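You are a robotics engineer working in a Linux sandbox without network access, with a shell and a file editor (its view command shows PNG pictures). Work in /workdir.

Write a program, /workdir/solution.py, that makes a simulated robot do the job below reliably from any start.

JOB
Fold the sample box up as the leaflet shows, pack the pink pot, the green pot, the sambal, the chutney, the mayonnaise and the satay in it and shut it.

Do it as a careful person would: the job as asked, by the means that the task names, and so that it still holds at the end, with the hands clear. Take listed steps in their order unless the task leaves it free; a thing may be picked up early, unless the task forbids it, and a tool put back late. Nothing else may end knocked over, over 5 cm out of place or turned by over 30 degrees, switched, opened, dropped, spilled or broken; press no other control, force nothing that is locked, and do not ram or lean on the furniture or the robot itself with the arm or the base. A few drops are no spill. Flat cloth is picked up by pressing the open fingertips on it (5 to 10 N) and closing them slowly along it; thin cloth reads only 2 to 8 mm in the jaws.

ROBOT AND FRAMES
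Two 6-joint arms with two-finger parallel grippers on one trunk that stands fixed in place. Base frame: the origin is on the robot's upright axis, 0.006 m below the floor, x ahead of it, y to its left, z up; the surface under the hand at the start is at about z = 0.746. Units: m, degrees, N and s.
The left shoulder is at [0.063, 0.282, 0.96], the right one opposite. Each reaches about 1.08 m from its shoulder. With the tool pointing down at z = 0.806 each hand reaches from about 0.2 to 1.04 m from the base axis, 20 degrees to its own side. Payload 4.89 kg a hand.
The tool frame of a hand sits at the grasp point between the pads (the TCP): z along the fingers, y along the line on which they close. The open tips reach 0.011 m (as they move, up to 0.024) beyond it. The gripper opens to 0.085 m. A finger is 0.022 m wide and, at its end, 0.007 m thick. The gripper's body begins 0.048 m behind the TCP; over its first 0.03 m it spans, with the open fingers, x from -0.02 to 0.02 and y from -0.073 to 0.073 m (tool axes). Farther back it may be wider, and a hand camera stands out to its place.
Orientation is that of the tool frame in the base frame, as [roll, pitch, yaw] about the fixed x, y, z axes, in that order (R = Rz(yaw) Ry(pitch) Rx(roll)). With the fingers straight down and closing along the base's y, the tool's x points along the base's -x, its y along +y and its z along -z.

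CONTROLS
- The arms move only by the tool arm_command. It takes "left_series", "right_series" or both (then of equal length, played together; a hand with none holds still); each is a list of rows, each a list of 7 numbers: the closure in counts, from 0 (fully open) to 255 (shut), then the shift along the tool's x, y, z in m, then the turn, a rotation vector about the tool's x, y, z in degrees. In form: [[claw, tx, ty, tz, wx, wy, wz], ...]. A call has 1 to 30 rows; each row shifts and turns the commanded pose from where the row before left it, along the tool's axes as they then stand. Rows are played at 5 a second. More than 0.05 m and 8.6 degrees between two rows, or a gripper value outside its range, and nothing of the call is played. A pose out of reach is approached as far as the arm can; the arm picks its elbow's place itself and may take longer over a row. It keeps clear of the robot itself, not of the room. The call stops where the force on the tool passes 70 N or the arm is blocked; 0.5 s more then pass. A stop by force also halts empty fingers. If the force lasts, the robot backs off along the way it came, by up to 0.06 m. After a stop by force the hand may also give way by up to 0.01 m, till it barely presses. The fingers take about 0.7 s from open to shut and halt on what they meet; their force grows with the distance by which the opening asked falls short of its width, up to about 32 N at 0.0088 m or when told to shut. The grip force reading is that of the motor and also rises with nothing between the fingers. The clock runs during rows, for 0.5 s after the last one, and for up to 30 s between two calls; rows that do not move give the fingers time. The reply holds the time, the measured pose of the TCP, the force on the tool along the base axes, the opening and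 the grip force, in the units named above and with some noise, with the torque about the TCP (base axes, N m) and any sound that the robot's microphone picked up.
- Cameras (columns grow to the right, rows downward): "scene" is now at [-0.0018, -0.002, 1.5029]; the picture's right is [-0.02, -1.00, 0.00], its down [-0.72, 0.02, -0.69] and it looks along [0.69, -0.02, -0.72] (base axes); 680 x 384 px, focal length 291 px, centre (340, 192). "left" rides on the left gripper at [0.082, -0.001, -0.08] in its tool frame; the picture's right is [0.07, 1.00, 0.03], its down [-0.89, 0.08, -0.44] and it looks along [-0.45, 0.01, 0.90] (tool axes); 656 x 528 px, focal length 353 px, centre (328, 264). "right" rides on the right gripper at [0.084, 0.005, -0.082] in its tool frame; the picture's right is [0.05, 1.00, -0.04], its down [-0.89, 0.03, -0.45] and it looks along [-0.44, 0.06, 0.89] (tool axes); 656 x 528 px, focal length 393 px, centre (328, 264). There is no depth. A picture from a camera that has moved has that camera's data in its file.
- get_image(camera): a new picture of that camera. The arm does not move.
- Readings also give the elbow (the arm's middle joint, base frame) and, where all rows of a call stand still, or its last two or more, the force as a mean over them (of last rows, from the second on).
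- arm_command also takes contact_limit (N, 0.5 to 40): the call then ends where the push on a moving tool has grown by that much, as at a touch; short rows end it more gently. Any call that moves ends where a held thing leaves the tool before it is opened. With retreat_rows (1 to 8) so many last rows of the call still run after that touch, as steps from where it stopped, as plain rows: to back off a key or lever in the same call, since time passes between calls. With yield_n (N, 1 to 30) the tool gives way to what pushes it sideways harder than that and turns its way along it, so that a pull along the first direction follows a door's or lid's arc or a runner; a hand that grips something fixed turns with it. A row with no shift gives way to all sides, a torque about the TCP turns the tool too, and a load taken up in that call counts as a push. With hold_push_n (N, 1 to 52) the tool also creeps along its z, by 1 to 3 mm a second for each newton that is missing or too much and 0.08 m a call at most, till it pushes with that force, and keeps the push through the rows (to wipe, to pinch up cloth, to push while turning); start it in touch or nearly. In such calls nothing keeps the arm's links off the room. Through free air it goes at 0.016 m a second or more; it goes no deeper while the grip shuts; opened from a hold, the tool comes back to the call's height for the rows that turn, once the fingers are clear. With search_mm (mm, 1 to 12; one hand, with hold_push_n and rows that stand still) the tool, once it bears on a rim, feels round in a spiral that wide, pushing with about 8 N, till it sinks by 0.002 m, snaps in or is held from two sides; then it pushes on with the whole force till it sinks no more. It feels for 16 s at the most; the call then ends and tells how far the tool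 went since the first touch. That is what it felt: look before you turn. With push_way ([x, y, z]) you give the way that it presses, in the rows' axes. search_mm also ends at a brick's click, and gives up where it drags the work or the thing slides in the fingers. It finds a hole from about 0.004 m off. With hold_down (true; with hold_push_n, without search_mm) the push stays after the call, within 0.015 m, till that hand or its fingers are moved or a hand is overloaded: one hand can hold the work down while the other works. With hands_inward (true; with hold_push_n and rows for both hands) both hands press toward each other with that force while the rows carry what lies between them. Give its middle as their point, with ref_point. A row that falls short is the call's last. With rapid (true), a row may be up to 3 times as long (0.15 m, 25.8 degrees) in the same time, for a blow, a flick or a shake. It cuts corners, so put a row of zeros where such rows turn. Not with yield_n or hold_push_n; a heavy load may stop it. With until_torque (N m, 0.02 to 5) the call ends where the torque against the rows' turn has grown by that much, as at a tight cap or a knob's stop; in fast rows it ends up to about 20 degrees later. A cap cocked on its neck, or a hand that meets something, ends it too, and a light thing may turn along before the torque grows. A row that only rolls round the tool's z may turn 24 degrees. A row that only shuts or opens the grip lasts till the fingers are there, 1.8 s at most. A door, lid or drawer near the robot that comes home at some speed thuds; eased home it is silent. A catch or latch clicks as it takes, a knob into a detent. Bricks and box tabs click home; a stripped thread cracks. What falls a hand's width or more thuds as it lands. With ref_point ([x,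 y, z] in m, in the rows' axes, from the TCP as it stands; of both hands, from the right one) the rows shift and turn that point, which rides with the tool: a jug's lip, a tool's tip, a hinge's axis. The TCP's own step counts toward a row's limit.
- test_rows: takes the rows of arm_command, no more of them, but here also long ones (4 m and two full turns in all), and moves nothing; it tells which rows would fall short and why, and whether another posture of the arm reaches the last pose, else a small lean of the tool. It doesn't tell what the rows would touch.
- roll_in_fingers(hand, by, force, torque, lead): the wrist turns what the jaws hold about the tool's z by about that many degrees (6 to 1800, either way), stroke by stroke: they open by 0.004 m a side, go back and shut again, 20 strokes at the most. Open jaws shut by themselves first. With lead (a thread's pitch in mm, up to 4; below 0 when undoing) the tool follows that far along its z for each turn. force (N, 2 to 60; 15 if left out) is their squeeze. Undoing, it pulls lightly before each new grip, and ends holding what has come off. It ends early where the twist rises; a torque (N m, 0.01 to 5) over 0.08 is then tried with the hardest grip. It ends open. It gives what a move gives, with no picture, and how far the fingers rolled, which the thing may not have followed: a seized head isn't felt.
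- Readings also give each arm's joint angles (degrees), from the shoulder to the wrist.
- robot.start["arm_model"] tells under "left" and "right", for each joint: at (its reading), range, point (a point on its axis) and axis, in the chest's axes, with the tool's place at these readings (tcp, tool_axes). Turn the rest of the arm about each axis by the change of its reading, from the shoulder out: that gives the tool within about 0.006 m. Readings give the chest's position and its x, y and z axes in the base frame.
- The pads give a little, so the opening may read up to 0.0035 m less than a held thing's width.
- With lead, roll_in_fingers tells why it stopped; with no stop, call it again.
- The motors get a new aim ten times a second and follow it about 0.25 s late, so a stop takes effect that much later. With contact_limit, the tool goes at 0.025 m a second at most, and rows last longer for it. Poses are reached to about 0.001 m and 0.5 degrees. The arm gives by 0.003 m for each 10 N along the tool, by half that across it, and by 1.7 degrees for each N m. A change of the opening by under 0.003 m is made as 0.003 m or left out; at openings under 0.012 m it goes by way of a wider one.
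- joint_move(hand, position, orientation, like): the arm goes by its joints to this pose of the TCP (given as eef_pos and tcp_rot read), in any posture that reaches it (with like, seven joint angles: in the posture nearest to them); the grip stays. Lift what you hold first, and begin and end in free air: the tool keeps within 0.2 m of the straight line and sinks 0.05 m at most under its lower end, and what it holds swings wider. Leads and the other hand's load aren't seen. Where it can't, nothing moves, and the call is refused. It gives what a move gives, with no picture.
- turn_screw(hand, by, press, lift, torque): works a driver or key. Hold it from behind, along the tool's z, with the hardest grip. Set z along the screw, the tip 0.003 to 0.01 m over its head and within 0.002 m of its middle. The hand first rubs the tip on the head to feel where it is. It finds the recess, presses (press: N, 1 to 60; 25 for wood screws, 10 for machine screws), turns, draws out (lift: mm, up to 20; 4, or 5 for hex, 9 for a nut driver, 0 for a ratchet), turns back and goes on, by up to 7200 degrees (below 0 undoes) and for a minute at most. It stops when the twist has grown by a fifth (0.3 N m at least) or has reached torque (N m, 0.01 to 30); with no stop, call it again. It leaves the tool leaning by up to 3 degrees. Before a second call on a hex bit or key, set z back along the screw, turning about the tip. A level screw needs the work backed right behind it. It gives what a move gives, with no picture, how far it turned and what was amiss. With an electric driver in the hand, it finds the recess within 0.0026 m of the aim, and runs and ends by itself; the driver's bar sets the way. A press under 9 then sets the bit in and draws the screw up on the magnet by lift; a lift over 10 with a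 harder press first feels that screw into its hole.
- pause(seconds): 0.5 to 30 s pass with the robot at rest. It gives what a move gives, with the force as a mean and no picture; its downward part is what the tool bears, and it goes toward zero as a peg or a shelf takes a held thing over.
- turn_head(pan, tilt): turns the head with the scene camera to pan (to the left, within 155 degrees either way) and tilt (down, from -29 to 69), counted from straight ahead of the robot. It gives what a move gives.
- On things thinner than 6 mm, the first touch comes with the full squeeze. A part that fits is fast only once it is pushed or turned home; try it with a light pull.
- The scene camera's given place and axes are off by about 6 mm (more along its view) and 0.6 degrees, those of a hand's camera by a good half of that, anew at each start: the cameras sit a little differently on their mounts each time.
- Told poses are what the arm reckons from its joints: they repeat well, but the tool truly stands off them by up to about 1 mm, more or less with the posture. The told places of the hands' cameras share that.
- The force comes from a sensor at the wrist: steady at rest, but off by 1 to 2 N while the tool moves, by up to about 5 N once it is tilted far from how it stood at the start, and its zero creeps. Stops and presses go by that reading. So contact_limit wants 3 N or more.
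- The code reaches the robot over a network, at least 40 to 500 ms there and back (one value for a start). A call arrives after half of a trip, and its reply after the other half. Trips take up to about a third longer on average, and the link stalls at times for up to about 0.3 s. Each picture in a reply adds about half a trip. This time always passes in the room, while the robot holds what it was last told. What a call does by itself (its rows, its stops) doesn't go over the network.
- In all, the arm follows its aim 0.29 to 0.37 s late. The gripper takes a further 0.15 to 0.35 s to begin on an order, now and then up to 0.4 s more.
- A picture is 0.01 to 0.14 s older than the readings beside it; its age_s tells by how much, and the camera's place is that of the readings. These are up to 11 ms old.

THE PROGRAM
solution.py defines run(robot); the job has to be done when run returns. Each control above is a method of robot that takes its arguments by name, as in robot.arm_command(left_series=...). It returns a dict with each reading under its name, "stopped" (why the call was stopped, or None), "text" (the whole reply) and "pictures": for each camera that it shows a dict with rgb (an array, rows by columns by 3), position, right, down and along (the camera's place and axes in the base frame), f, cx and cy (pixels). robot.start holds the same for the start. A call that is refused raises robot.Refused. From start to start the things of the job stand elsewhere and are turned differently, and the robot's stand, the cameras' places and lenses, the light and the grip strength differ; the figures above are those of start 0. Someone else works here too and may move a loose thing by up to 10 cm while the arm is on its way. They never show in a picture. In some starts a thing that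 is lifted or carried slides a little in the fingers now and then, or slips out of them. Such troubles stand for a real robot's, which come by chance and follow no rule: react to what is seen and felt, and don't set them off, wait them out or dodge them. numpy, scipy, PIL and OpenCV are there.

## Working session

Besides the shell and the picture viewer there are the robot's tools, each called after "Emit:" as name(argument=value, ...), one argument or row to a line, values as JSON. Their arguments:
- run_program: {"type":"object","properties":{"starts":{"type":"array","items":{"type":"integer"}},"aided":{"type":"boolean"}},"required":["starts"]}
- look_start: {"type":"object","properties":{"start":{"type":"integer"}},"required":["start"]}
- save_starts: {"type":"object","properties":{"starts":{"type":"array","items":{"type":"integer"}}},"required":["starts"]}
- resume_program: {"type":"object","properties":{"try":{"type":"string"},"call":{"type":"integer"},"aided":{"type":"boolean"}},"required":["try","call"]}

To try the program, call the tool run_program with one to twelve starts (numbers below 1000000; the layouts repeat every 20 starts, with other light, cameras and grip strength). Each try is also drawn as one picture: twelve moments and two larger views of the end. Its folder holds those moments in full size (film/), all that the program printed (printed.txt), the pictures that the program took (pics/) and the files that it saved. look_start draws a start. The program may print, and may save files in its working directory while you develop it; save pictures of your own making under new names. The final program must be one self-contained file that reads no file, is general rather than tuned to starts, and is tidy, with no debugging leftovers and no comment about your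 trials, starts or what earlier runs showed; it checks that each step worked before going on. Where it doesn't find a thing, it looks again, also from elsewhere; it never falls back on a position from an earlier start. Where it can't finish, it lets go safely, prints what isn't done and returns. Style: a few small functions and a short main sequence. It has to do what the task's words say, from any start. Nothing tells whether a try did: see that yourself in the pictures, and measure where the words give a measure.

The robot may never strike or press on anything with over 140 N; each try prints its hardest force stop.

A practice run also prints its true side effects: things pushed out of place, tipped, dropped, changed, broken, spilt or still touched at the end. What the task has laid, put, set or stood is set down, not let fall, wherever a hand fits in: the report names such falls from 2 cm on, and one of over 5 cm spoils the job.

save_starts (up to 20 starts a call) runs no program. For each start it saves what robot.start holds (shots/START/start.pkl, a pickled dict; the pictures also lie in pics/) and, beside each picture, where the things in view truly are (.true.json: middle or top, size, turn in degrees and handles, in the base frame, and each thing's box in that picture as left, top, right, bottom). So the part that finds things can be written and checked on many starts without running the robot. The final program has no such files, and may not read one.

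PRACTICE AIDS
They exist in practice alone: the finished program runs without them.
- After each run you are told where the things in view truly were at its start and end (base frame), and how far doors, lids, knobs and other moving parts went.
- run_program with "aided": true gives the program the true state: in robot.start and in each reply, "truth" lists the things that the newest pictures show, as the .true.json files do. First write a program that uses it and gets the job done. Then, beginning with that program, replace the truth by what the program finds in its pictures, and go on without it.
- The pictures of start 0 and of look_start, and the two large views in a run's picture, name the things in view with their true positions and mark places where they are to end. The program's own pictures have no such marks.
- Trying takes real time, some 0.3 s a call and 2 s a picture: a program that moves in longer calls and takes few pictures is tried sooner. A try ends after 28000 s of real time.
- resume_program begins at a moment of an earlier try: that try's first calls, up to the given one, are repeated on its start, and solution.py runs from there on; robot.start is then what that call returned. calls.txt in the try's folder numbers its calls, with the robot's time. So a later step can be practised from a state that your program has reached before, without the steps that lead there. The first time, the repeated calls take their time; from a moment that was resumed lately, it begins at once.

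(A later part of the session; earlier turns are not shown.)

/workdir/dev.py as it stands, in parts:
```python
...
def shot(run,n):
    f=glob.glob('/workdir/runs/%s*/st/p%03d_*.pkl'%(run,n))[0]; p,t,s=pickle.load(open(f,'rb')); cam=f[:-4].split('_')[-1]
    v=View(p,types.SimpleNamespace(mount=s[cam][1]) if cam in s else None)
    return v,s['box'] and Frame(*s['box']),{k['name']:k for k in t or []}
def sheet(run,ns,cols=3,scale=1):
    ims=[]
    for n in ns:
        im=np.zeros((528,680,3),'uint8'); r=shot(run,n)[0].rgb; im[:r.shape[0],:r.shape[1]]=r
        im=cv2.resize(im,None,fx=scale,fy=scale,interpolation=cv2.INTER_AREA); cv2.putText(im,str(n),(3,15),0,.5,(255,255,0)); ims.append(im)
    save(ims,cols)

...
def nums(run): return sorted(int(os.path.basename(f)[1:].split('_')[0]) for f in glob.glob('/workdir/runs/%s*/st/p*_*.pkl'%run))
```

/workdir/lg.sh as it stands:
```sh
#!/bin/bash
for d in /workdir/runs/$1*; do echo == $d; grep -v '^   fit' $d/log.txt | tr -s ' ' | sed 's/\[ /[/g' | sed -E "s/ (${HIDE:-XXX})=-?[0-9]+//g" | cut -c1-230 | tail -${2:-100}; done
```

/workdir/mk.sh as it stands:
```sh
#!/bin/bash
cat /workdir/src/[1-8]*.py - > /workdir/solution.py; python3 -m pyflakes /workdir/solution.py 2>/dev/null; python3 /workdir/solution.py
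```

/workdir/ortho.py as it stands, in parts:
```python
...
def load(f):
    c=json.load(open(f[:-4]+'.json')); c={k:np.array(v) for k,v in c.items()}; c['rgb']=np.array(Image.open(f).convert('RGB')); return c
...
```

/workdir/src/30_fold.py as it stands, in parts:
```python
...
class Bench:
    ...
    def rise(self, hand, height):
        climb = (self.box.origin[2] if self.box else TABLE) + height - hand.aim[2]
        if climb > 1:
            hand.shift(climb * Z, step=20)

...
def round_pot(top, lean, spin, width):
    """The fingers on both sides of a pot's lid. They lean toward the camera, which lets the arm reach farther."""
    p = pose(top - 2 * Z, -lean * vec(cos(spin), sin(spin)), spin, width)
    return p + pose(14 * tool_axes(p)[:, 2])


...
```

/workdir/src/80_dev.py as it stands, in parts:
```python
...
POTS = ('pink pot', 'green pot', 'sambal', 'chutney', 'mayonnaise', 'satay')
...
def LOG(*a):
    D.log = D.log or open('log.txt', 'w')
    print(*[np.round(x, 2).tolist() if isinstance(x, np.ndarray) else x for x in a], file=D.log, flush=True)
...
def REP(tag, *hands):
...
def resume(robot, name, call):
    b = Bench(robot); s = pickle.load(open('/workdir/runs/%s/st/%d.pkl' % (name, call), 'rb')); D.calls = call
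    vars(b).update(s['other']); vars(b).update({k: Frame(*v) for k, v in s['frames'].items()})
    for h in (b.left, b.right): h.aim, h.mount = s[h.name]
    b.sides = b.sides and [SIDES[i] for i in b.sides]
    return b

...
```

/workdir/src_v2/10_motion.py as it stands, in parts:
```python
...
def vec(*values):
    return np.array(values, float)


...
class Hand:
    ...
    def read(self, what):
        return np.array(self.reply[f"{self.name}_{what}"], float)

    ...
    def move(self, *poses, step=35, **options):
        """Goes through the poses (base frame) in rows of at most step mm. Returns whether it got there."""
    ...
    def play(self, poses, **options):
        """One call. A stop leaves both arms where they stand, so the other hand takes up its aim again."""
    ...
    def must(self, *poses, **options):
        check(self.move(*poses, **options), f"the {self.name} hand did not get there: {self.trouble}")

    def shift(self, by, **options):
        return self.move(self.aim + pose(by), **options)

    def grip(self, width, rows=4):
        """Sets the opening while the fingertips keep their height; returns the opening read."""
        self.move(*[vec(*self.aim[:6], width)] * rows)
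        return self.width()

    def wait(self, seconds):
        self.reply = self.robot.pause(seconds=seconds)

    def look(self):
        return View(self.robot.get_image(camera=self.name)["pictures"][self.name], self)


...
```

Emit:
resume_program(
  try="050_start6",
  call=158,
  aided=true,
)

```text
start 6: the program ran to its end; ended at 546 s after 25 calls; force stops 0; side effects: sample box is still touched; picture: runs/051_start6/film.png
truly, at the start (base frame, m): sample box middle [0.562, 0.142, 0.738], turned 9.0 degrees; pink pot middle [0.85, -0.188, 0.752], turned -179.0 degrees; sample box inside top [0.562, 0.143, 0.74], turned 9.0 degrees; green pot middle [0.699, -0.069, 0.752], turned 122.0 degrees; sambal middle [0.752, -0.162, 0.752], turned -129.0 degrees; chutney middle [0.535, -0.246, 0.752], turned -116.0 degrees; mayonnaise middle [0.626, -0.18, 0.752], turned -173.0 degrees; satay middle [0.494, -0.097, 0.752], turned 84.0 degrees; sample box back wall middle [0.546, 0.243, 0.738], turned to -0.0 degrees (shut 90.0, open 0.0); sample box left back ear middle [0.424, 0.223, 0.738], turned to 0.0 degrees (shut 90.0, open 0.0); sample box left side middle [0.441, 0.122, 0.738], turned to 0.0 degrees (shut 90.0, open 0.0); sample box lid middle [0.53, 0.34, 0.738], turned to 0.0 degrees (shut 90.0, open 0.0); top rail middle [0.662, -0.293, 0.743], turned 7.0 degrees; sample box left lid wing middle [0.418, 0.325, 0.738], turned to 0.0 degrees (shut 90.0, open 0.0); sample box right back ear middle [0.667, 0.262, 0.738], turned to 0.0 degrees (shut 90.0, open 0.0); sample box right side middle [0.684, 0.161, 0.738], turned to 0.0 degrees (shut 90.0, open 0.0)
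truly, at the end (base frame, m): sample box middle [0.578, 0.175, 0.738], turned 4.0 degrees; pink pot middle [0.85, -0.188, 0.752], turned -179.0 degrees; sample box inside top [0.577, 0.177, 0.74], turned 4.0 degrees; green pot middle [0.699, -0.069, 0.752], turned 122.0 degrees; sambal middle [0.752, -0.162, 0.752], turned -129.0 degrees; mayonnaise middle [0.626, -0.18, 0.752], turned -173.0 degrees; satay middle [0.494, -0.097, 0.752], turned 84.0 degrees; sample box wall top middle [0.584, 0.097, 0.781], turned to 93.8 degrees (shut 90.0, open 0.0); sample box back wall middle [0.57, 0.278, 0.738], turned to 0.0 degrees (shut 90.0, open 0.0); sample box inner wall middle [0.583, 0.101, 0.76], turned to 85.2 degrees (shut 90.0, open 0.0); sample box front wall middle [0.584, 0.094, 0.76], turned to 89.3 degrees (shut 90.0, open 0.0); sample box right back ear middle [0.648, 0.259, 0.76], turned to 90.3 degrees (shut 90.0, open 0.0); sample box left back ear middle [0.494, 0.247, 0.76], turned to 89.3 degrees (shut 90.0, open 0.0); sample box left front ear middle [0.509, 0.091, 0.76], turned to 89.5 degrees (shut 90.0, open 0.0); sample box right front ear middle [0.658, 0.103, 0.76], turned to 89.5 degrees (shut 90.0, open 0.0); sample box right side middle [0.679, 0.183, 0.76], turned to 89.7 degrees (shut 90.0, open 0.0)
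truly, parts that move: sample box back wall turns from 90 (shut) to 0 (open) degrees: -0 at the start, -0 to 1.5 on the way, 0 at the end; sample box left back ear turns from 90 (shut) to 0 (open) degrees: 0 at the start, -14.4 to 152.8 on the way, 89.3 at the end; sample box left side turns from 90 (shut) to 0 (open) degrees: 0 at the start, 0 to 141.3 on the way, 89.7 at the end; sample box lid turns from 90 (shut) to 0 (open) degrees: 0 at the start, 0 to 0 on the way, -0 at the end; sample box left lid wing turns from 90 (shut) to 0 (open) degrees: 0 at the start, 0 to 0 on the way, 0 at the end; sample box right back ear turns from 90 (shut) to 0 (open) degrees: 0 at the start, -6.9 to 155.5 on the way, 90.3 at the end; sample box right side turns from 90 (shut) to 0 (open) degrees: 0 at the start, 0 to 137.7 on the way, 89.7 at the end; sample box front wall turns from 90 (shut) to 0 (open) degrees: -0 at the start, -0 to 92.2 on the way, 89.3 at the end
```

```bash
cd /workdir && ./lg.sh 051
```

```text
== /workdir/runs/051_start6
159 pad r[-2 -57 49] w15.2 F[-2 1 3] e[0 -1 0] FW=90 IW=8 LBE=89 LFE=90 RBE=90 RFE=90 WT=78
160 pad r[-1 -67 49] w35.2 F[0 1 3] e[0 -1 0]
161 pad r[-2 -77 50] w55.7 F[0 2 3] e[0 -1 0]
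162 pad r[-2 -77 38] w55.7 F[-1 0 4] e[0 -1 0] IW=12 WT=94
163 pad r[-2 -69 34] w34.8 F[0 -1 5] e[0 -1 0] IW=15 WT=98
164 pad r[-1 -69 20] w31.2 F[0 2 6] e[0 -1 0] IW=43
165 pad r[-1 -70 16] w27.9 F[-2 1 6] e[0 -1 0] IW=46
166 pad r[-1 -74 16] w21.3 F[-1 2 2] e[0 -1 0] IW=59
167 pad r[-1 -74 18] w20.3 F[1 5 -5] e[0 -1 0] TILT1 FW=88 IW=62 WT=96
168 pad r[-2 -74 20] w19.6 F[4 11 -7] e[0 -1 0] TILT1 BW=1 IW=65 WT=94
169 shut r[-2 -76 21] w18.8 F[3 11 -5] e[-1 -2 0] TILT2 IW=72 WT=89
170 shut r[-2 -78 20] w14.4 F[2 5 -5] e[-1 -2 0] TILT1 IW=95 WT=75
171 shut r[-2 -78 21] w13.7 F[0 5 -4] e[0 -2 0] TILT1 IW=98 WT=73
172 shut r[-2 -79 19] w11.2 F[-2 1 -10] e[0 -2 0] IW=108 WT=69
173 shut r[-1 -80 21] w9.7 F[-2 -2 -6] e[0 -2 0] TILT1 FW=90 IW=110 WT=71
174 sheared r[-2 -80 18] w9.1 F[-2 -5 4] e[0 -2 0] BW=0
175 sheared r[-1 -80 18] w10.1 F[-2 -6 4] e[0 -1 0] IW=107 WT=74
176 sheared r[-1 -81 18] w11.6 F[-1 -9 5] e[0 -1 0] IW=101 WT=79
177 sheared r[-1 -79 17] w9.7 F[0 -3 4] e[1 -1 0] heard: click, click
178 open r[-1 -79 15] w56.0 F[0 0 1] e[1 -1 0]
182 seat r[-1 -75 45] w0.0 F[-6 -2 32] e[1 -1 0] IW=85 WT=94
```

```bash
cd /workdir && for d in runs/04[4-9]* runs/050*; do echo $d $(grep -aE '^[0-9]+  grip' $d/log.txt | sed -E 's/^[0-9]+  grip ([0-9]+) ([0-9.]+) .* w([0-9.]+) .*/\1:\3:\2/'); done; ./lg.sh 050_start4 70 | cut -c1-200
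```

```text
runs/044_start13
runs/044_start3 44:48.5:19.9 44:48.7:16.6 44:49.2:19.2 44:49.2:16.8 41:47.5:20.9 41:47.3:19.6
runs/045_start0 44:47.6:18.7 41:46.8:15.0 44:48.0:18.5 44:47.6:18.3 44:48.0:18.6 41:46.8:16.1
runs/045_start1
runs/045_start13
runs/045_start2
runs/046_start2
runs/047_start2
runs/048_start0
runs/049_start0
runs/050_start1
runs/050_start2
runs/050_start4 47:50.1:21.8 41:43.9:22.6 44:50.4:43.4 44:50.1:44.1 44:48.0:27.8 47:50.4:21.1
runs/050_start6
runs/050_start7 44:48.5:34.5 44:47.3:18.6 44:48.7:35.1 44:48.5:28.4 44:47.3:19.9 44:48.7:37.2
runs/050_start8 44:47.5:19.9 44:48.0:24.2 41:46.0:30.6 44:48.0:18.0 41:45.5:29.5 44:48.0:23.3
== /workdir/runs/050_start4
140 roof r[-1 -50 52] w0.0 F[-3 -4 7] e[3 2 0] FW=92 IW=11 LFE=108 RFE=106 WT=65
144 ratchet l[-100 26 18] w2.9 F[-1 1 -1] e[1 2 1] FW=91 LFE=90 LS=92 RFE=104 WT=71
149 ratchet l[102 26 17] w2.9 F[-2 -1 0] e[1 3 1] IW=8 LS=88 RFE=90 RS=92 WT=73
158 hold l[1 51 7] w0.0 F[1 1 36] e[1 0 0]
173 shut r[-1 -79 22] w9.2 F[-1 1 -4] e[1 -1 0] IW=110 WT=70 stopped in row 4 (right hand): the held thing left the tool; the commanded pose is now the measured one stopped in row 4 (right hand): the 
174 == roll_the_front_wall e[1 -1 0] IW=103 WT=76
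178 seat r[0 -76 44] w0.0 F[-5 -2 27] e[1 -1 0] IW=90 WT=89 heard: click, click
179 == lock_the_front_wall e[1 -1 0] FW=89
190 carried [575. 131. 749.7] r[-1 -79 26] w9.6 F[-1 -1 0] e[2 0 0] IW=92 RS=89
194 == slide_the_box_nearer e[2 1 0] WT=88
200 hold l[1 100 8] w0.0 F[1 -1 36] e[3 0 0]
208 tipped r[-1 83 165] w0.0 F[1 -3 7] l[0 100 8] w0.0 F[1 0 36] e[2 84 0] TILT91 BW=91 LBE=99 RBE=99
211 tray seen at 39 e[2 18 0] TILT39 BW=39 LBE=89 RBE=88
211 == fold_the_back_wall e[2 18 0] TILT39
218 hold r[-1 182 6] w0.0 F[0 1 36] e[2 18 0] TILT39
224 pushed l[1 284 3] w56.0 F[-4 20 6] e[1 18 0] TILT39
225 lifted l[1 268 39] w55.6 F[-2 14 13] e[1 17 0] TILT39 LF=57
228 over 146 l[1 232 22] w54.9 F[-2 7 10] e[1 17 0] TILT39 LF=138
232 seen at 84 e[1 18 0] TILT39 LF=82
232 == fold_up_a_lid_flap e[1 18 0] TILT39
236 pushed l[-102 218 3] w56.4 F[-19 -1 20] e[1 18 0] TILT39
237 lifted l[-87 219 37] w55.6 F[-17 1 13] e[2 19 0] TILT39 LLW=52
240 over 160 l[-46 218 15] w54.9 F[-1 -2 4] e[2 19 0] TILT39 LLW=156
244 seen at 95 e[2 18 0] TILT39 LLW=92
244 == fold_up_a_lid_flap e[2 18 0] TILT39
248 pushed l[105 218 3] w55.6 F[16 -3 3] e[2 18 0] TILT39
249 lifted l[89 218 39] w55.3 F[11 0 7] e[1 19 0] TILT39 RLW=57
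252 over 160 l[48 218 15] w54.9 F[-1 0 5] e[1 19 0] TILT39 RLW=157
256 seen at 94 e[1 18 0] TILT39 RLW=93
256 == fold_up_a_lid_flap e[1 18 0] TILT39
265 lift l[1 214 151] w2.9 F[1 0 0] e[1 2 0] BW=45 LF=79
267 == set_the_box_on_its_floor e[1 1 0]
272 seat r[-1 -75 44] w0.0 F[-9 -4 33] e[1 1 0] FW=91 IW=90 WT=89
275 == press_the_front_wall_home e[1 1 0]
283 hover (0, 45) [819. -192. 779.7] [[0. 0. 0.]] r[218 -337 59] w66.4 F[-1 -1 1] e[0 1 0]
286 grip 47 21.8 r[218 -337 15] w50.1 F[-1 -1 1] e[0 1 0] FW=89 sat[219. -336. 16.] t0
291 down r[59 34 17] w50.1 F[-1 -1 2] e[0 2 0] sat[62. 34. 18.] t0
296 == pack_a_pot e[0 1 0]
304 hover (0, 45) [751.5 -66. 779.7] [[0. 0. 0.]] r[160 -208 59] w66.0 F[-1 -1 1] e[0 1 0]
310 grip 41 22.6 r[160 -207 15] w43.9 F[0 -1 1] e[0 1 0] heard: crack stopped in row 4 (right hand): the held thing left the tool; the commanded pose is now the measured one
315 down r[0 34 17] w43.9 F[-1 -1 2] chu[2. 35. 18.] t0 e[0 2 0]
320 == pack_a_pot e[0 1 0]
328 hover (0, 45) [726. -133.5 779.7] [[1.5 1.5 0. ]] r[131 -273 59] w66.8 F[-1 -1 1] e[0 1 0]
332 grip 44 43.4 r[133 -272 15] w50.4 F[-1 -1 1] gre[134. -272. 16.] t0 e[0 1 0]
337 down r[61 -33 17] w50.4 F[-2 -1 1] gre[62. -33. 18.] t0 e[0 2 0]
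342 == pack_a_pot e[0 1 0]
350 hover (0, 45) [627. -42. 779.7] [[1.5 0. 0. ]] r[38 -173 59] w66.4 F[-2 -1 1] e[0 1 0]
354 grip 44 44.1 r[39 -174 14] w50.1 F[-1 -1 0] pin[40. -173. 16.] t0 e[0 1 0]
359 down r[-59 35 16] w50.1 F[-1 -1 1] pin[-58. 36. 18.] t0 e[0 1 0]
364 == pack_a_pot e[0 1 0]
372 hover (0, 45) [618. -159. 779.7] [[0. 0. 0.]] r[21 -289 58] w66.4 F[-2 -1 1] e[0 1 0]
376 grip 44 27.8 r[21 -289 14] w48.0 F[-2 -1 1] e[0 1 0]
381 down r[1 -32 16] w48.0 F[-1 -1 1] sam[1. -32. 18.] t0 e[0 2 0]
386 == pack_a_pot e[0 2 0]
394 hover (0, 45) [444. -24. 779.7] [[0. 1.5 0. ]] r[-143 -142 58] w66.0 F[-2 -1 1] e[0 2 0]
397 grip 47 21.1 r[-143 -141 14] w50.4 F[-2 -1 1] may[-141. -141. 16.] t0 e[0 2 0]
402 down r[-60 -32 16] w50.4 F[-2 -1 2] may[-59. -31. 18.] t0 e[0 2 0]
407 == pack_a_pot e[0 2 0]
409 counted e[0 2 0]
409 == count_the_pots e[0 2 0]
417 hold r[0 -81 44] w0.0 F[0 1 15] e[2 1 0]
422 up l[0 93 144] w0.0 F[-1 -1 1] e[0 2 0] L=5
423 lid 69 l[0 -3 85] w0.0 F[-2 -1 2] e[0 2 0] L=66
425 horn r[0 -80 45] w0.0 F[-5 -5 14] gre[64. -32. 18.] t0 may[-57. -31. 18.] t0 e[1 2 0] LF=94 sat[62. 36. 18.] t0
427 lid 81 l[0 -11 59] w0.0 F[-2 2 7] e[1 2 0] BW=90 L=84 LF=96
430 lid down l[0 -13 47] w0.0 F[-7 -2 27] e[1 2 0] L=92 LF=88
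434 seat r[1 -75 44] w0.0 F[-8 -4 34] e[2 2 0] FW=91 IW=88 WT=91
442 lid seen at 90 e[2 2 0] L=57 LF=82
442 == shut_the_lid e[2 2 0]
END BW=90 FW=91 IW=88 LBE=89 LFE=90 LLW=92 LS=88 L=57 LF=82 RBE=88 RFE=90 RLW=93 RS=89 WT=91 [-58.0, 36.0, 18.0] [64.0, -32.0, 18.0] [2.0, -33.0, 18.0] [3.0, 34.0, 18.0] [-57.0, -31.0, 18.0] [62.0, 36
```

```bash
cd /workdir && ls runs/050_start4; sed -n '304,312p' runs/050_start4/calls.txt | cut -c1-300; python3 - <<'E'
from dev import *
v,b,t=shot('050_start4',304)
for k in t: 
    if k in POTS: print(t[k])
E
```

```text
calls.txt
film
film.png
log.txt
pics
printed.txt
solution.py
st
304 749.3 s get_image
305 752.6 s arm_command
306 754.1 s arm_command
307 756.2 s arm_command
308 757.0 s arm_command
309 758.5 s arm_command
310 760.3 s arm_command
311 762.0 s arm_command
312 762.0 s get_image
{'name': 'pink pot', 'centre': [0.63, -0.042, 0.765], 'size': [0.051, 0.051, 0.031], 'yaw': 127.0, 'tilt': 0, 'foot_top_z': [0.75, 0.78]}
{'name': 'green pot', 'centre': [0.729, -0.132, 0.765], 'size': [0.051, 0.051, 0.031], 'yaw': 140.0, 'tilt': 0, 'foot_top_z': [0.75, 0.78]}
{'name': 'sambal', 'centre': [0.62, -0.158, 0.765], 'size': [0.051, 0.051, 0.031], 'yaw': 112.0, 'tilt': 0, 'foot_top_z': [0.75, 0.78]}
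{'name': 'chutney', 'centre': [0.753, -0.066, 0.765], 'size': [0.051, 0.051, 0.031], 'yaw': -78.0, 'tilt': 0, 'foot_top_z': [0.75, 0.78]}
{'name': 'mayonnaise', 'centre': [0.447, -0.023, 0.765], 'size': [0.051, 0.051, 0.031], 'yaw': 29.0, 'tilt': 0, 'foot_top_z': [0.75, 0.78]}
{'name': 'satay', 'centre': [0.635, 0.168, 0.768], 'size': [0.051, 0.051, 0.031], 'yaw': -100.0, 'tilt': 0, 'foot_top_z': [0.753, 0.783]}
```

```bash
cd /workdir && ./mk.sh <<'E'
def run(robot):
    b=resume(robot,"050_start4",304)
    hand=b.right; pot=vec(751.5,-66,779.7); grasp=(0,45)
    hand.must(round_pot(pot + 25 * Z, *grasp, 66), round_pot(pot, *grasp, 66), step=5, contact_limit=6)
    for width in np.arange(51, 40, -3.2):
        for k in range(3):
            hand.play([vec(*hand.aim[:6], width)]*(4 if k==0 else 2))
            REP(" grip %.1f %.1f t=%.1f" % (width, hand.read("grip_force"), hand.reply['time_s']), hand)
E
```

```text
(no output)
```

Emit:
resume_program(
  try="050_start4",
  call=304,
  aided=true,
)

```text
start 4: the program ran to its end; ended at 768 s after 13 calls; force stops 0; side effects: pot chutney broken; pot chutney is still touched; picture: runs/052_start4/film.png
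truly, at the start (base frame, m): sample box middle [0.602, 0.163, 0.751], turned 19.0 degrees; pink pot middle [0.63, -0.042, 0.765], turned 127.0 degrees; sample box inside top [0.601, 0.164, 0.753], turned 19.0 degrees; green pot middle [0.729, -0.132, 0.765], turned 140.0 degrees; sambal middle [0.62, -0.158, 0.765], turned 112.0 degrees; chutney middle [0.753, -0.066, 0.765], turned -78.0 degrees; mayonnaise middle [0.447, -0.023, 0.765], turned 29.0 degrees; satay middle [0.821, -0.192, 0.765], turned -104.0 degrees; peg cap middle [0.763, -0.382, 0.758], turned 101.0 degrees; top rail middle [0.647, -0.295, 0.756], turned -6.0 degrees; peg cap middle [0.719, -0.441, 0.758], turned 93.0 degrees; top rail middle [0.633, -0.227, 0.756], turned -8.0 degrees; sample box left side middle [0.485, 0.122, 0.751], turned to 0.0 degrees (shut 90.0, open 0.0); sample box left back ear middle [0.452, 0.219, 0.751], turned to 0.0 degrees (shut 90.0, open 0.0); sample box back wall middle [0.568, 0.26, 0.751], turned to -0.0 degrees (shut 90.0, open 0.0); rack frame middle [0.576, -0.486, 0.778], turned -87.0 degrees
truly, at the end (base frame, m): sample box middle [0.577, 0.13, 0.751], turned 4.0 degrees; pink pot middle [0.63, -0.042, 0.765], turned 127.0 degrees; sample box inside top [0.577, 0.132, 0.753], turned 4.0 degrees; green pot middle [0.729, -0.132, 0.765], turned 140.0 degrees; sambal middle [0.62, -0.158, 0.765], turned 112.0 degrees; chutney middle [0.753, -0.065, 0.765], turned -79.0 degrees; mayonnaise middle [0.447, -0.023, 0.765], turned 29.0 degrees; satay middle [0.635, 0.168, 0.768], turned -100.0 degrees; sample box right front ear middle [0.657, 0.057, 0.773], turned to 89.5 degrees (shut 90.0, open 0.0); top rail middle [0.633, -0.227, 0.756], turned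 -8.0 degrees; sample box front wall middle [0.583, 0.049, 0.773], turned to 89.3 degrees (shut 90.0, open 0.0); sample box wall top middle [0.582, 0.052, 0.794], turned to 89.2 degrees (shut 90.0, open 0.0); sample box inner wall middle [0.582, 0.056, 0.773], turned to 89.9 degrees (shut 90.0, open 0.0); sample box right side middle [0.679, 0.137, 0.773], turned to 89.1 degrees (shut 90.0, open 0.0); sample box lid flap middle [0.562, 0.344, 0.901], turned to 79.5 degrees (shut 90.0, open 0.0); top rail middle [0.647, -0.295, 0.756], turned -6.0 degrees
truly, parts that move: sample box left side turns from 90 (shut) to 0 (open) degrees: 0 at the start, 0 to 137.7 on the way, 89.1 at the end; sample box left back ear turns from 90 (shut) to 0 (open) degrees: 0 at the start, -7 to 155.2 on the way, 88.9 at the end; sample box back wall turns from 90 (shut) to 0 (open) degrees: -0 at the start, -0.1 to 90.9 on the way, 44.2 at the end; sample box lid flap turns from 90 (shut) to 0 (open) degrees: 0 at the start, 0 to 138.3 on the way, 79.5 at the end; sample box left lid wing turns from 90 (shut) to 0 (open) degrees: 0 at the start, 0 to 155.6 on the way, 92.4 at the end; sample box lid turns from 90 (shut) to 0 (open) degrees: 0 at the start, -0.6 to 0.4 on the way, -0.6 at the end; sample box right lid wing turns from 90 (shut) to 0 (open) degrees: 0 at the start, 0 to 157.1 on the way, 93.3 at the end; sample box right side turns from 90 (shut) to 0 (open) degrees: 0 at the start, 0 to 139.6 on the way, 89.1 at the end
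```

```bash
cd /workdir && ./lg.sh 052
```

```text
== /workdir/runs/052_start4
306 grip 51.0 0.1 t=754.3 r[160 -207 13] w51.2 F[-1 -1 1] e[0 1 0] FW=89 IW=90 LF=80 RFE=90 RS=89 WT=89
307 grip 51.0 0.0 t=755.3 r[160 -207 13] w51.2 F[-2 -1 1] e[0 1 0]
308 grip 51.0 0.1 t=756.4 r[160 -207 13] w51.2 F[-1 -1 1] e[0 1 0]
309 grip 47.8 0.0 t=758.5 r[160 -207 13] w47.6 F[-1 -1 1] e[0 1 0] heard: crack stopped in row 4 (right hand): the held thing left the tool; the commanded pose is now the measured one
310 grip 47.8 0.1 t=759.5 r[160 -207 13] w47.6 F[-1 -1 1] e[0 1 0]
311 grip 47.8 0.1 t=760.6 r[160 -207 13] w47.6 F[-1 -1 1] e[0 1 0]
312 grip 44.6 5.0 t=762.0 r[160 -207 13] w45.6 F[-1 -1 2] e[0 1 0]
313 grip 44.6 4.0 t=763.1 r[160 -207 13] w45.6 F[-1 -1 2] e[0 1 0]
314 grip 44.6 4.3 t=764.1 r[160 -207 13] w45.6 F[-1 -1 2] e[0 1 0]
315 grip 41.4 22.7 t=766.0 r[160 -207 13] w43.9 F[-1 -1 1] e[0 1 0]
316 grip 41.4 22.8 t=767.0 r[160 -207 13] w43.9 F[-1 -1 1] e[0 1 0]
317 grip 41.4 22.4 t=768.0 r[160 -207 13] w43.9 F[-1 -1 1] e[0 1 0]
```

```bash
cd /workdir && ./mk.sh <<'E'
def run(robot):
    b=resume(robot,"050_start4",304)
    hand=b.right; pot=vec(751.5,-66,779.7); grasp=(0,45)
    hand.must(round_pot(pot + 25 * Z, *grasp, 66), round_pot(pot, *grasp, 66), step=5, contact_limit=6)
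    hand.grip(54); hand.look()
    for width in np.arange(50.5, 45, -.5):
        for w in (width, width+3.5):
            hand.play([vec(*hand.aim[:6], w)]*5)
            REP(" grip %.1f %.1f t=%.1f" % (w, hand.read("grip_force"), hand.reply['time_s']), hand)
    hand.look()
E
```

```text
(no output)
```

Emit:
resume_program(
  try="050_start4",
  call=304,
  aided=true,
)

```text
start 4: the program ran to its end; ended at 792 s after 26 calls; force stops 0; side effects: pot chutney is still touched; picture: runs/053_start4/film.png
truly, at the start (base frame, m): sample box middle [0.602, 0.163, 0.751], turned 19.0 degrees; pink pot middle [0.63, -0.042, 0.765], turned 127.0 degrees; sample box inside top [0.601, 0.164, 0.753], turned 19.0 degrees; green pot middle [0.729, -0.132, 0.765], turned 140.0 degrees; sambal middle [0.62, -0.158, 0.765], turned 112.0 degrees; chutney middle [0.753, -0.066, 0.765], turned -78.0 degrees; mayonnaise middle [0.447, -0.023, 0.765], turned 29.0 degrees; satay middle [0.821, -0.192, 0.765], turned -104.0 degrees; peg cap middle [0.763, -0.382, 0.758], turned 101.0 degrees; top rail middle [0.647, -0.295, 0.756], turned -6.0 degrees; peg cap middle [0.719, -0.441, 0.758], turned 93.0 degrees; top rail middle [0.633, -0.227, 0.756], turned -8.0 degrees; sample box left side middle [0.485, 0.122, 0.751], turned to 0.0 degrees (shut 90.0, open 0.0); sample box left back ear middle [0.452, 0.219, 0.751], turned to 0.0 degrees (shut 90.0, open 0.0); sample box back wall middle [0.568, 0.26, 0.751], turned to -0.0 degrees (shut 90.0, open 0.0); rack frame middle [0.576, -0.486, 0.778], turned -87.0 degrees
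truly, at the end (base frame, m): sample box middle [0.577, 0.13, 0.751], turned 4.0 degrees; pink pot middle [0.63, -0.042, 0.765], turned 127.0 degrees; sample box inside top [0.577, 0.132, 0.753], turned 4.0 degrees; green pot middle [0.729, -0.132, 0.765], turned 140.0 degrees; sambal middle [0.62, -0.158, 0.765], turned 112.0 degrees; chutney middle [0.753, -0.065, 0.765], turned -79.0 degrees; mayonnaise middle [0.447, -0.023, 0.765], turned 29.0 degrees; satay middle [0.635, 0.168, 0.768], turned -100.0 degrees; top rail middle [0.633, -0.227, 0.756], turned -8.0 degrees; sample box wall top middle [0.582, 0.052, 0.794], turned to 89.2 degrees (shut 90.0, open 0.0); sample box right side middle [0.679, 0.137, 0.773], turned to 89.1 degrees (shut 90.0, open 0.0); sample box lid flap middle [0.562, 0.344, 0.901], turned to 79.5 degrees (shut 90.0, open 0.0); top rail middle [0.647, -0.295, 0.756], turned -6.0 degrees; sample box left lid wing middle [0.47, 0.282, 0.848], turned to 92.4 degrees (shut 90.0, open 0.0); leaflet middle [0.963, 0.129, 0.883], turned -96.0 degrees; sample box right back ear middle [0.649, 0.214, 0.773], turned to 88.3 degrees (shut 90.0, open 0.0)
truly, parts that move: sample box left side turns from 90 (shut) to 0 (open) degrees: 0 at the start, 0 to 0 on the way, 0 at the end; sample box left back ear turns from 90 (shut) to 0 (open) degrees: 0 at the start, 0 to 0 on the way, 0 at the end; sample box back wall turns from 90 (shut) to 0 (open) degrees: -0 at the start, -0 to -0 on the way, -0 at the end; sample box wall top turns from 90 (shut) to 0 (open) degrees: 89.2 at the start, 89.2 to 89.2 on the way, 89.2 at the end; sample box front wall turns from 90 (shut) to 0 (open) degrees: 89.3 at the start, 89.3 to 89.3 on the way, 89.3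 at the end; sample box right side turns from 90 (shut) to 0 (open) degrees: 89.1 at the start, 89.1 to 89.1 on the way, 89.1 at the end; sample box lid flap turns from 90 (shut) to 0 (open) degrees: 79.5 at the start, 79.5 to 79.5 on the way, 79.5 at the end; sample box left lid wing turns from 90 (shut) to 0 (open) degrees: 92.4 at the start, 92.4 to 92.4 on the way, 92.4 at the end
```

```bash
cd /workdir && ./lg.sh 053; python3 - <<'E'
from dev import *
sheet('053',nums('053'),2)
E
```

```text
== /workdir/runs/053_start4
308 grip 50.5 0.0 t=756.0 r[160 -207 13] w51.2 F[-1 -1 1] e[0 1 0] LLW=92 LF=80 RBE=88 RS=89 WT=89
309 grip 54.0 0.0 t=757.7 r[160 -207 14] w54.0 F[-1 -1 1] e[0 1 0]
310 grip 50.0 0.0 t=759.3 r[160 -207 13] w50.1 F[-1 -1 1] e[0 1 0]
311 grip 53.5 0.1 t=761.0 r[160 -207 14] w54.0 F[-1 -1 1] e[0 1 0]
312 grip 49.5 0.1 t=762.8 r[160 -207 13] w50.1 F[-1 -1 1] e[0 1 0]
313 grip 53.0 0.2 t=764.4 r[160 -207 14] w53.2 F[-1 -1 1] e[0 1 0]
314 grip 49.0 1.0 t=766.1 r[160 -207 13] w49.7 F[-1 -1 1] e[0 1 0]
315 grip 52.5 0.0 t=767.7 r[160 -207 14] w52.4 F[-1 -1 1] e[0 1 0]
316 grip 48.5 3.8 t=769.4 r[160 -207 13] w49.1 F[-1 -1 2] e[0 1 0]
317 grip 52.0 0.0 t=771.0 r[160 -207 14] w51.6 F[-1 -1 1] e[0 1 0]
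318 grip 48.0 5.3 t=772.7 r[160 -207 13] w48.8 F[-1 -1 2] e[0 1 0]
319 grip 51.5 0.0 t=774.3 r[160 -207 14] w51.2 F[-1 -1 1] e[0 1 0]
320 grip 47.5 6.8 t=776.0 r[160 -207 13] w48.8 F[-1 -1 2] e[0 1 0]
321 grip 51.0 0.1 t=777.6 r[160 -207 14] w51.2 F[-1 -1 1] e[0 1 0]
322 grip 47.0 7.2 t=779.6 r[160 -207 13] w48.8 F[-1 -1 2] e[0 1 0]
323 grip 50.5 0.1 t=781.3 r[160 -207 14] w51.2 F[-1 -1 1] e[0 1 0]
324 grip 46.5 12.1 t=783.1 r[160 -207 14] w48.0 F[-1 -1 2] e[0 1 0]
325 grip 50.0 0.0 t=784.8 r[160 -207 13] w50.4 F[-1 -1 1] e[0 1 0]
326 grip 46.0 14.5 t=786.8 r[160 -207 13] w48.0 F[-1 -1 1] e[0 1 0]
327 grip 49.5 0.1 t=788.5 r[160 -207 14] w50.1 F[-1 -1 1] e[0 1 0]
328 grip 45.5 15.5 t=790.5 r[160 -207 14] w48.0 F[-1 -1 1] e[0 1 0]
329 grip 49.0 2.2 t=792.2 r[160 -207 13] w49.1 F[-1 -1 1] e[0 1 0]
```

View /workdir/v/a.png

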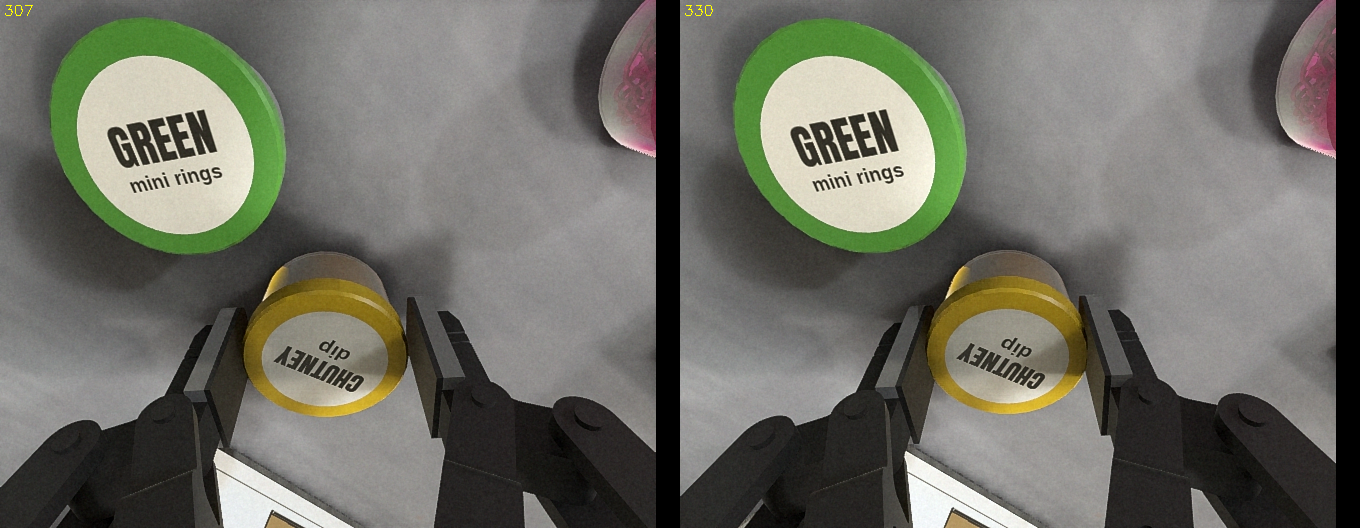

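```bash
cd /workdir && for d in runs/044_start3 runs/045_start0 runs/050_start[478]; do echo $d $(grep -aE '^[0-9]+ down' $d/log.txt | sed -E 's/.* w([0-9.]+) .* (pin|gre|sam|chu|may|sat)\[.*/\2:\1/'); done
./mk.sh <<'E'
def run(robot):
    b=resume(robot,"050_start4",304)
    hand=b.right; pot=vec(751.5,-66,779.7); grasp=(0,45)
    def g(*ws):
        hand.play([vec(*hand.aim[:6], w) for w in ws for _ in range(4)])
        REP(" grip %.1f %.1f t=%.1f" % (ws[-1], hand.read("grip_force"), hand.reply['time_s']), hand)
    hand.must(round_pot(pot + 25 * Z, *grasp, 66), round_pot(pot, *grasp, 66), step=5, contact_limit=6)
    for width in np.arange(53, 39, -1):
        g(width+4.5,width)
    g(66); b.rise(hand,80)
    pot=vec(618,-159,779.7)
    hand.must(round_pot(pot + 60 * Z, *grasp, 66))
    hand.must(round_pot(pot + 25 * Z, *grasp, 66), round_pot(pot, *grasp, 66), step=5, contact_limit=6)
    for width in np.arange(53, 46, -1):
        g(width+4.5,width)
    g(66); hand.wait(20)
    g(51); g(47.8); g(66); hand.wait(20); g(46)
    g(66); b.rise(hand,80)
    pot=vec(444,-23,779.7)
    hand.must(round_pot(pot + 60 * Z, *grasp, 66))
    hand.must(round_pot(pot + 25 * Z, *grasp, 66), round_pot(pot, *grasp, 66), step=5, contact_limit=6)
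    for width in np.arange(53, 46, -1):
        g(width+4.5,width)
E
```

```text
runs/044_start3 pin:48.5 may:48.5 sat:49.2 gre:49.2 sam:47.5 chu:47.5
runs/045_start0 pin:47.6 sam:46.8 gre:48.0 may:47.6 sat:48.0 chu:46.8
runs/050_start4 sat:50.1 chu:43.9 gre:50.4 pin:50.1 sam:48.0 may:50.4
runs/050_start7 sat:48.5 chu:47.3 pin:48.7 may:48.5 sam:47.3 gre:48.7
runs/050_start8 gre:47.5 may:48.0 chu:46.0 pin:48.0 sam:45.5 sat:48.0
```

Emit:
resume_program(
  try="050_start4",
  call=304,
  aided=true,
)

```text
start 4: the program ran to its end; ended at 891 s after 44 calls; force stops 0; side effects: pot chutney broken; pot mayonnaise is still touched; picture: runs/054_start4/film.png
truly, at the start (base frame, m): sample box middle [0.602, 0.163, 0.751], turned 19.0 degrees; pink pot middle [0.63, -0.042, 0.765], turned 127.0 degrees; sample box inside top [0.601, 0.164, 0.753], turned 19.0 degrees; green pot middle [0.729, -0.132, 0.765], turned 140.0 degrees; sambal middle [0.62, -0.158, 0.765], turned 112.0 degrees; chutney middle [0.753, -0.066, 0.765], turned -78.0 degrees; mayonnaise middle [0.447, -0.023, 0.765], turned 29.0 degrees; satay middle [0.821, -0.192, 0.765], turned -104.0 degrees; peg cap middle [0.763, -0.382, 0.758], turned 101.0 degrees; top rail middle [0.647, -0.295, 0.756], turned -6.0 degrees; peg cap middle [0.719, -0.441, 0.758], turned 93.0 degrees; top rail middle [0.633, -0.227, 0.756], turned -8.0 degrees; sample box left side middle [0.485, 0.122, 0.751], turned to 0.0 degrees (shut 90.0, open 0.0); sample box left back ear middle [0.452, 0.219, 0.751], turned to 0.0 degrees (shut 90.0, open 0.0); sample box back wall middle [0.568, 0.26, 0.751], turned to -0.0 degrees (shut 90.0, open 0.0); rack frame middle [0.576, -0.486,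 0.778], turned -87.0 degrees
truly, at the end (base frame, m): sample box middle [0.577, 0.13, 0.751], turned 4.0 degrees; pink pot middle [0.63, -0.042, 0.765], turned 127.0 degrees; sample box inside top [0.577, 0.132, 0.753], turned 4.0 degrees; green pot middle [0.729, -0.132, 0.765], turned 140.0 degrees; mayonnaise middle [0.446, -0.022, 0.765], turned 29.0 degrees; satay middle [0.635, 0.168, 0.768], turned -100.0 degrees; sample box left side middle [0.475, 0.123, 0.773], turned to 89.1 degrees (shut 90.0, open 0.0); sample box front wall middle [0.583, 0.049, 0.773], turned to 89.3 degrees (shut 90.0, open 0.0); sample box wall top middle [0.582, 0.052, 0.794], turned to 89.2 degrees (shut 90.0, open 0.0); sample box lid flap middle [0.562, 0.344, 0.901], turned to 79.5 degrees (shut 90.0, open 0.0); sample box left back ear middle [0.494, 0.204, 0.773], turned to 88.9 degrees (shut 90.0, open 0.0); sample box left lid wing middle [0.47, 0.282, 0.848], turned to 92.4 degrees (shut 90.0, open 0.0); top rail middle [0.633, -0.227, 0.756], turned -8.0 degrees; sample box back wall middle [0.57, 0.227, 0.767], turned to 44.2 degrees (shut 90.0, open 0.0); sample box right side middle [0.679, 0.137, 0.773], turned to 89.1 degrees (shut 90.0, open 0.0); sample box lid middle [0.566, 0.298, 0.834], turned to -0.6 degrees (shut 90.0, open 0.0)
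truly, parts that move: sample box left side turns from 90 (shut) to 0 (open) degrees: 0 at the start, 0 to 89.1 on the way, 89.1 at the end; sample box left back ear turns from 90 (shut) to 0 (open) degrees: 0 at the start, 0 to 88.9 on the way, 88.9 at the end; sample box back wall turns from 90 (shut) to 0 (open) degrees: -0 at the start, -0 to 44.2 on the way, 44.2 at the end; sample box wall top turns from 90 (shut) to 0 (open) degrees: 89.2 at the start, 89.2 to 89.2 on the way, 89.2 at the end; sample box front wall turns from 90 (shut) to 0 (open) degrees: 89.3 at the start, 89.3 to 89.3 on the way, 89.3 at the end; sample box right side turns from 90 (shut) to 0 (open) degrees: 89.1 at the start, 89.1 to 89.1 on the way, 89.1 at the end; sample box lid flap turns from 90 (shut) to 0 (open) degrees: 79.5 at the start, 79.5 to 79.5 on the way, 79.5 at the end; sample box left lid wing turns from 90 (shut) to 0 (open) degrees: 92.4 at the start, 92.4 to 92.4 on the way, 92.4 at the end
```

```bash
cd /workdir && ./lg.sh 054 | sed -E 's/ r\[[^]]*\]//; s/ F\[[^]]*\]//; s/ e\[[^]]*\]//'
```

```text
== /workdir/runs/054_start4
306 grip 53.0 0.1 t=755.5 w53.2 FW=89 LLW=92 LF=80 RS=89 WT=89
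307 grip 52.0 0.1 t=757.9 w52.0
308 grip 51.0 0.0 t=760.4 w51.2
309 grip 50.0 0.0 t=763.0 w50.1
310 grip 49.0 1.1 t=765.5 w49.7
311 grip 48.0 10.8 t=768.3 w48.4
312 grip 47.0 11.1 t=771.4 w48.4
313 grip 46.0 8.9 t=774.1 w48.4 stopped in row 8 (right hand): the held thing left the tool; the commanded pose is now the measured one
314 grip 45.0 15.5 t=776.6 w48.0
315 grip 44.0 25.2 t=779.2 w47.2
316 grip 43.0 28.7 t=781.9 w46.8
317 grip 42.0 26.5 t=785.4 w45.6
318 grip 41.0 26.6 t=788.6 w44.5
319 grip 40.0 34.8 t=791.0 w43.9 heard: crack
320 grip 66.0 0.0 t=792.5 w66.4
324 grip 53.0 0.1 t=801.2 w53.6
325 grip 52.0 0.1 t=803.8 w52.4
326 grip 51.0 0.1 t=806.4 w51.6
327 grip 50.0 0.4 t=808.9 w50.8
328 grip 49.0 9.5 t=811.3 w49.1
329 grip 48.0 0.1 t=814.5 w48.4 stopped in row 8 (right hand): the held thing left the tool; the commanded pose is now the measured one
330 grip 47.0 0.4 t=817.1 w47.6
331 grip 66.0 0.0 t=818.6 w66.4
333 grip 51.0 0.0 t=840.5 w51.2
334 grip 47.8 0.0 t=842.0 w48.4
335 grip 66.0 0.1 t=843.4 w66.4
337 grip 46.0 3.7 t=865.5 w47.2
338 grip 66.0 0.1 t=866.9 w65.7
342 grip 53.0 0.1 t=875.7 w52.8 BW=44 LBE=89 LS=89
343 grip 52.0 0.1 t=878.1 w52.0
344 grip 51.0 0.0 t=880.8 w50.8
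345 grip 50.0 0.9 t=883.4 w50.4
346 grip 49.0 4.4 t=886.1 w50.4
347 grip 48.0 18.4 t=888.9 w50.4
348 grip 47.0 16.5 t=891.4 w50.4
```

```bash
cd /workdir && python3 - <<'E'
import json,glob
print(sorted(set((k['size'][0],k['size'][2]) for f in glob.glob('shots/*/pics/*scene.true.json') for k in json.load(open(f))['things'] if k['name'] in ('sambal','satay'))))
E
./mk.sh <<'E'
def run(robot):
    b=resume(robot,"050_start4",304)
    hand=b.right; grasp=(0,45)
    def g(*ws):
        hand.move(*[vec(*hand.aim[:6], w) for w in ws for _ in range(4)])
        return "%.1f:%.1f:%.1f"%(ws[-1],hand.width(),hand.read("grip_force"))
    for pot in (vec(751.5,-66,779.7),vec(618,-159,779.7),vec(444,-23,779.7)):
      for rep in range(3):
        hand.must(round_pot(pot + 60 * Z, *grasp, 66))
        hand.must(round_pot(pot + 25 * Z, *grasp, 66), round_pot(pot, *grasp, 66), step=5, contact_limit=6)
        o=[]
        for width in np.arange(52-rep*.25, 39, -.7):
            o.append(g(width+4,width))
            if hand.read("grip_force")>3: break
        LOG(*o)
        hand.shift(50*Z,step=10); hand.shift(60*Y,step=18); hand.shift(-60*Y,step=18); hand.look()
        REP("up %.1f"%hand.read("grip_force"),hand)
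        hand.shift(-52*Z,step=4,contact_limit=4)
        g(66); b.rise(hand,80)
E
```

```text
[(0.044, 0.032), (0.045, 0.028), (0.045, 0.029), (0.045, 0.03), (0.047, 0.028), (0.047, 0.03), (0.048, 0.029), (0.048, 0.03), (0.049, 0.028), (0.049, 0.03), (0.05, 0.03), (0.051, 0.029), (0.051, 0.031), (0.051, 0.032)]
```

Emit:
resume_program(
  try="050_start4",
  call=304,
  aided=true,
)

```text
start 4: the program ran to its end; ended at 998 s after 128 calls; force stops 0; side effects: none; picture: runs/055_start4/film.png
truly, at the start (base frame, m): sample box middle [0.602, 0.163, 0.751], turned 19.0 degrees; pink pot middle [0.63, -0.042, 0.765], turned 127.0 degrees; sample box inside top [0.601, 0.164, 0.753], turned 19.0 degrees; green pot middle [0.729, -0.132, 0.765], turned 140.0 degrees; sambal middle [0.62, -0.158, 0.765], turned 112.0 degrees; chutney middle [0.753, -0.066, 0.765], turned -78.0 degrees; mayonnaise middle [0.447, -0.023, 0.765], turned 29.0 degrees; satay middle [0.821, -0.192, 0.765], turned -104.0 degrees; peg cap middle [0.763, -0.382, 0.758], turned 101.0 degrees; top rail middle [0.647, -0.295, 0.756], turned -6.0 degrees; peg cap middle [0.719, -0.441, 0.758], turned 93.0 degrees; top rail middle [0.633, -0.227, 0.756], turned -8.0 degrees; sample box left side middle [0.485, 0.122, 0.751], turned to 0.0 degrees (shut 90.0, open 0.0); sample box left back ear middle [0.452, 0.219, 0.751], turned to 0.0 degrees (shut 90.0, open 0.0); sample box back wall middle [0.568, 0.26, 0.751], turned to -0.0 degrees (shut 90.0, open 0.0); rack frame middle [0.576, -0.486, 0.778], turned -87.0 degrees
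truly, at the end (base frame, m): sample box middle [0.577, 0.13, 0.751], turned 4.0 degrees; pink pot middle [0.63, -0.042, 0.765], turned 127.0 degrees; sample box inside top [0.577, 0.132, 0.753], turned 4.0 degrees; sambal middle [0.619, -0.159, 0.765], turned 112.0 degrees; mayonnaise middle [0.446, -0.022, 0.765], turned 30.0 degrees; satay middle [0.635, 0.168, 0.768], turned -100.0 degrees; sample box wall top middle [0.582, 0.052, 0.794], turned to 89.2 degrees (shut 90.0, open 0.0); sample box left side middle [0.475, 0.123, 0.773], turned to 89.1 degrees (shut 90.0, open 0.0); sample box front wall middle [0.583, 0.049, 0.773], turned to 89.3 degrees (shut 90.0, open 0.0); sample box lid flap middle [0.562, 0.344, 0.901], turned to 79.5 degrees (shut 90.0, open 0.0); sample box left back ear middle [0.494, 0.204, 0.773], turned to 88.9 degrees (shut 90.0, open 0.0); sample box left lid wing middle [0.47, 0.282, 0.848], turned to 92.4 degrees (shut 90.0, open 0.0); top rail middle [0.633, -0.227, 0.756], turned -8.0 degrees; sample box back wall middle [0.57, 0.227, 0.767], turned to 44.2 degrees (shut 90.0, open 0.0); sample box right side middle [0.679, 0.137, 0.773], turned to 89.1 degrees (shut 90.0, open 0.0); sample box lid middle [0.566, 0.298, 0.834], turned to -0.6 degrees (shut 90.0, open 0.0)
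truly, parts that move: sample box left side turns from 90 (shut) to 0 (open) degrees: 0 at the start, 0 to 89.1 on the way, 89.1 at the end; sample box left back ear turns from 90 (shut) to 0 (open) degrees: 0 at the start, 0 to 88.9 on the way, 88.9 at the end; sample box back wall turns from 90 (shut) to 0 (open) degrees: -0 at the start, -0 to 44.2 on the way, 44.2 at the end; sample box wall top turns from 90 (shut) to 0 (open) degrees: 89.2 at the start, 89.2 to 89.2 on the way, 89.2 at the end; sample box front wall turns from 90 (shut) to 0 (open) degrees: 89.3 at the start, 89.3 to 89.3 on the way, 89.3 at the end; sample box right side turns from 90 (shut) to 0 (open) degrees: 89.1 at the start, 89.1 to 89.1 on the way, 89.1 at the end; sample box lid flap turns from 90 (shut) to 0 (open) degrees: 79.5 at the start, 79.5 to 79.5 on the way, 79.5 at the end; sample box left lid wing turns from 90 (shut) to 0 (open) degrees: 92.4 at the start, 92.4 to 92.4 on the way, 92.4 at the end
```

```bash
cd /workdir && ./lg.sh 055 | sed -E 's/ F\[[^]]*\]//; s/ e\[[^]]*\]//'
```

```text
== /workdir/runs/055_start4
52.0:52.0:0.1 51.3:51.2:0.0 50.6:51.2:0.0 49.9:50.1:0.0 49.2:49.7:1.1 48.5:49.1:3.1
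316 up 3.3 r[161 -207 64] w49.1 FW=89 LLW=92 LF=80 RS=89 WT=89
51.8:51.6:0.1 51.0:50.8:0.0 50.3:50.8:0.0 49.6:50.1:0.1 48.9:49.1:1.6 48.2:49.1:4.1
331 up 4.4 r[160 -207 64] w49.1 chu[161. -207. 65.] t0
51.5:51.6:0.1 50.8:50.4:0.0 50.1:50.4:0.1 49.4:49.7:0.3 48.7:49.1:2.8 48.0:48.8:4.8
346 up 4.5 r[159 -207 64] w48.8
52.0:52.4:0.1 51.3:51.6:0.0 50.6:50.8:0.1 49.9:50.4:2.2 49.2:50.1:4.1
360 up 4.4 r[20 -289 63] w50.1 chu[161. -206. 15.] t0 sam[21. -289. 65.] t0
51.8:51.6:0.1 51.0:51.6:0.0 50.3:50.4:0.1 49.6:50.4:2.2 48.9:50.1:4.6
374 up 4.3 r[20 -290 64] w50.1
51.5:51.2:0.0 50.8:51.2:0.0 50.1:50.4:0.6 49.4:50.1:3.2
387 up 3.2 r[19 -290 64] w50.1
52.0:52.8:0.1 51.3:51.6:0.1 50.6:50.8:0.0 49.9:50.4:1.9 49.2:50.4:5.3
401 up 5.0 r[-143 -142 64] w50.4 may[-141. -141. 65.] t0 sam[21. -290. 15.] t0 BW=44 LBE=89 LS=89
51.8:51.6:0.1 51.0:51.6:0.0 50.3:50.4:0.1 49.6:50.4:2.2 48.9:50.4:5.2
415 up 5.1 r[-144 -142 64] w50.4
51.5:51.6:0.1 50.8:50.4:0.1 50.1:50.4:0.0 49.4:50.1:1.6 48.7:50.1:5.4
429 up 5.1 r[-144 -142 64] w50.1
```

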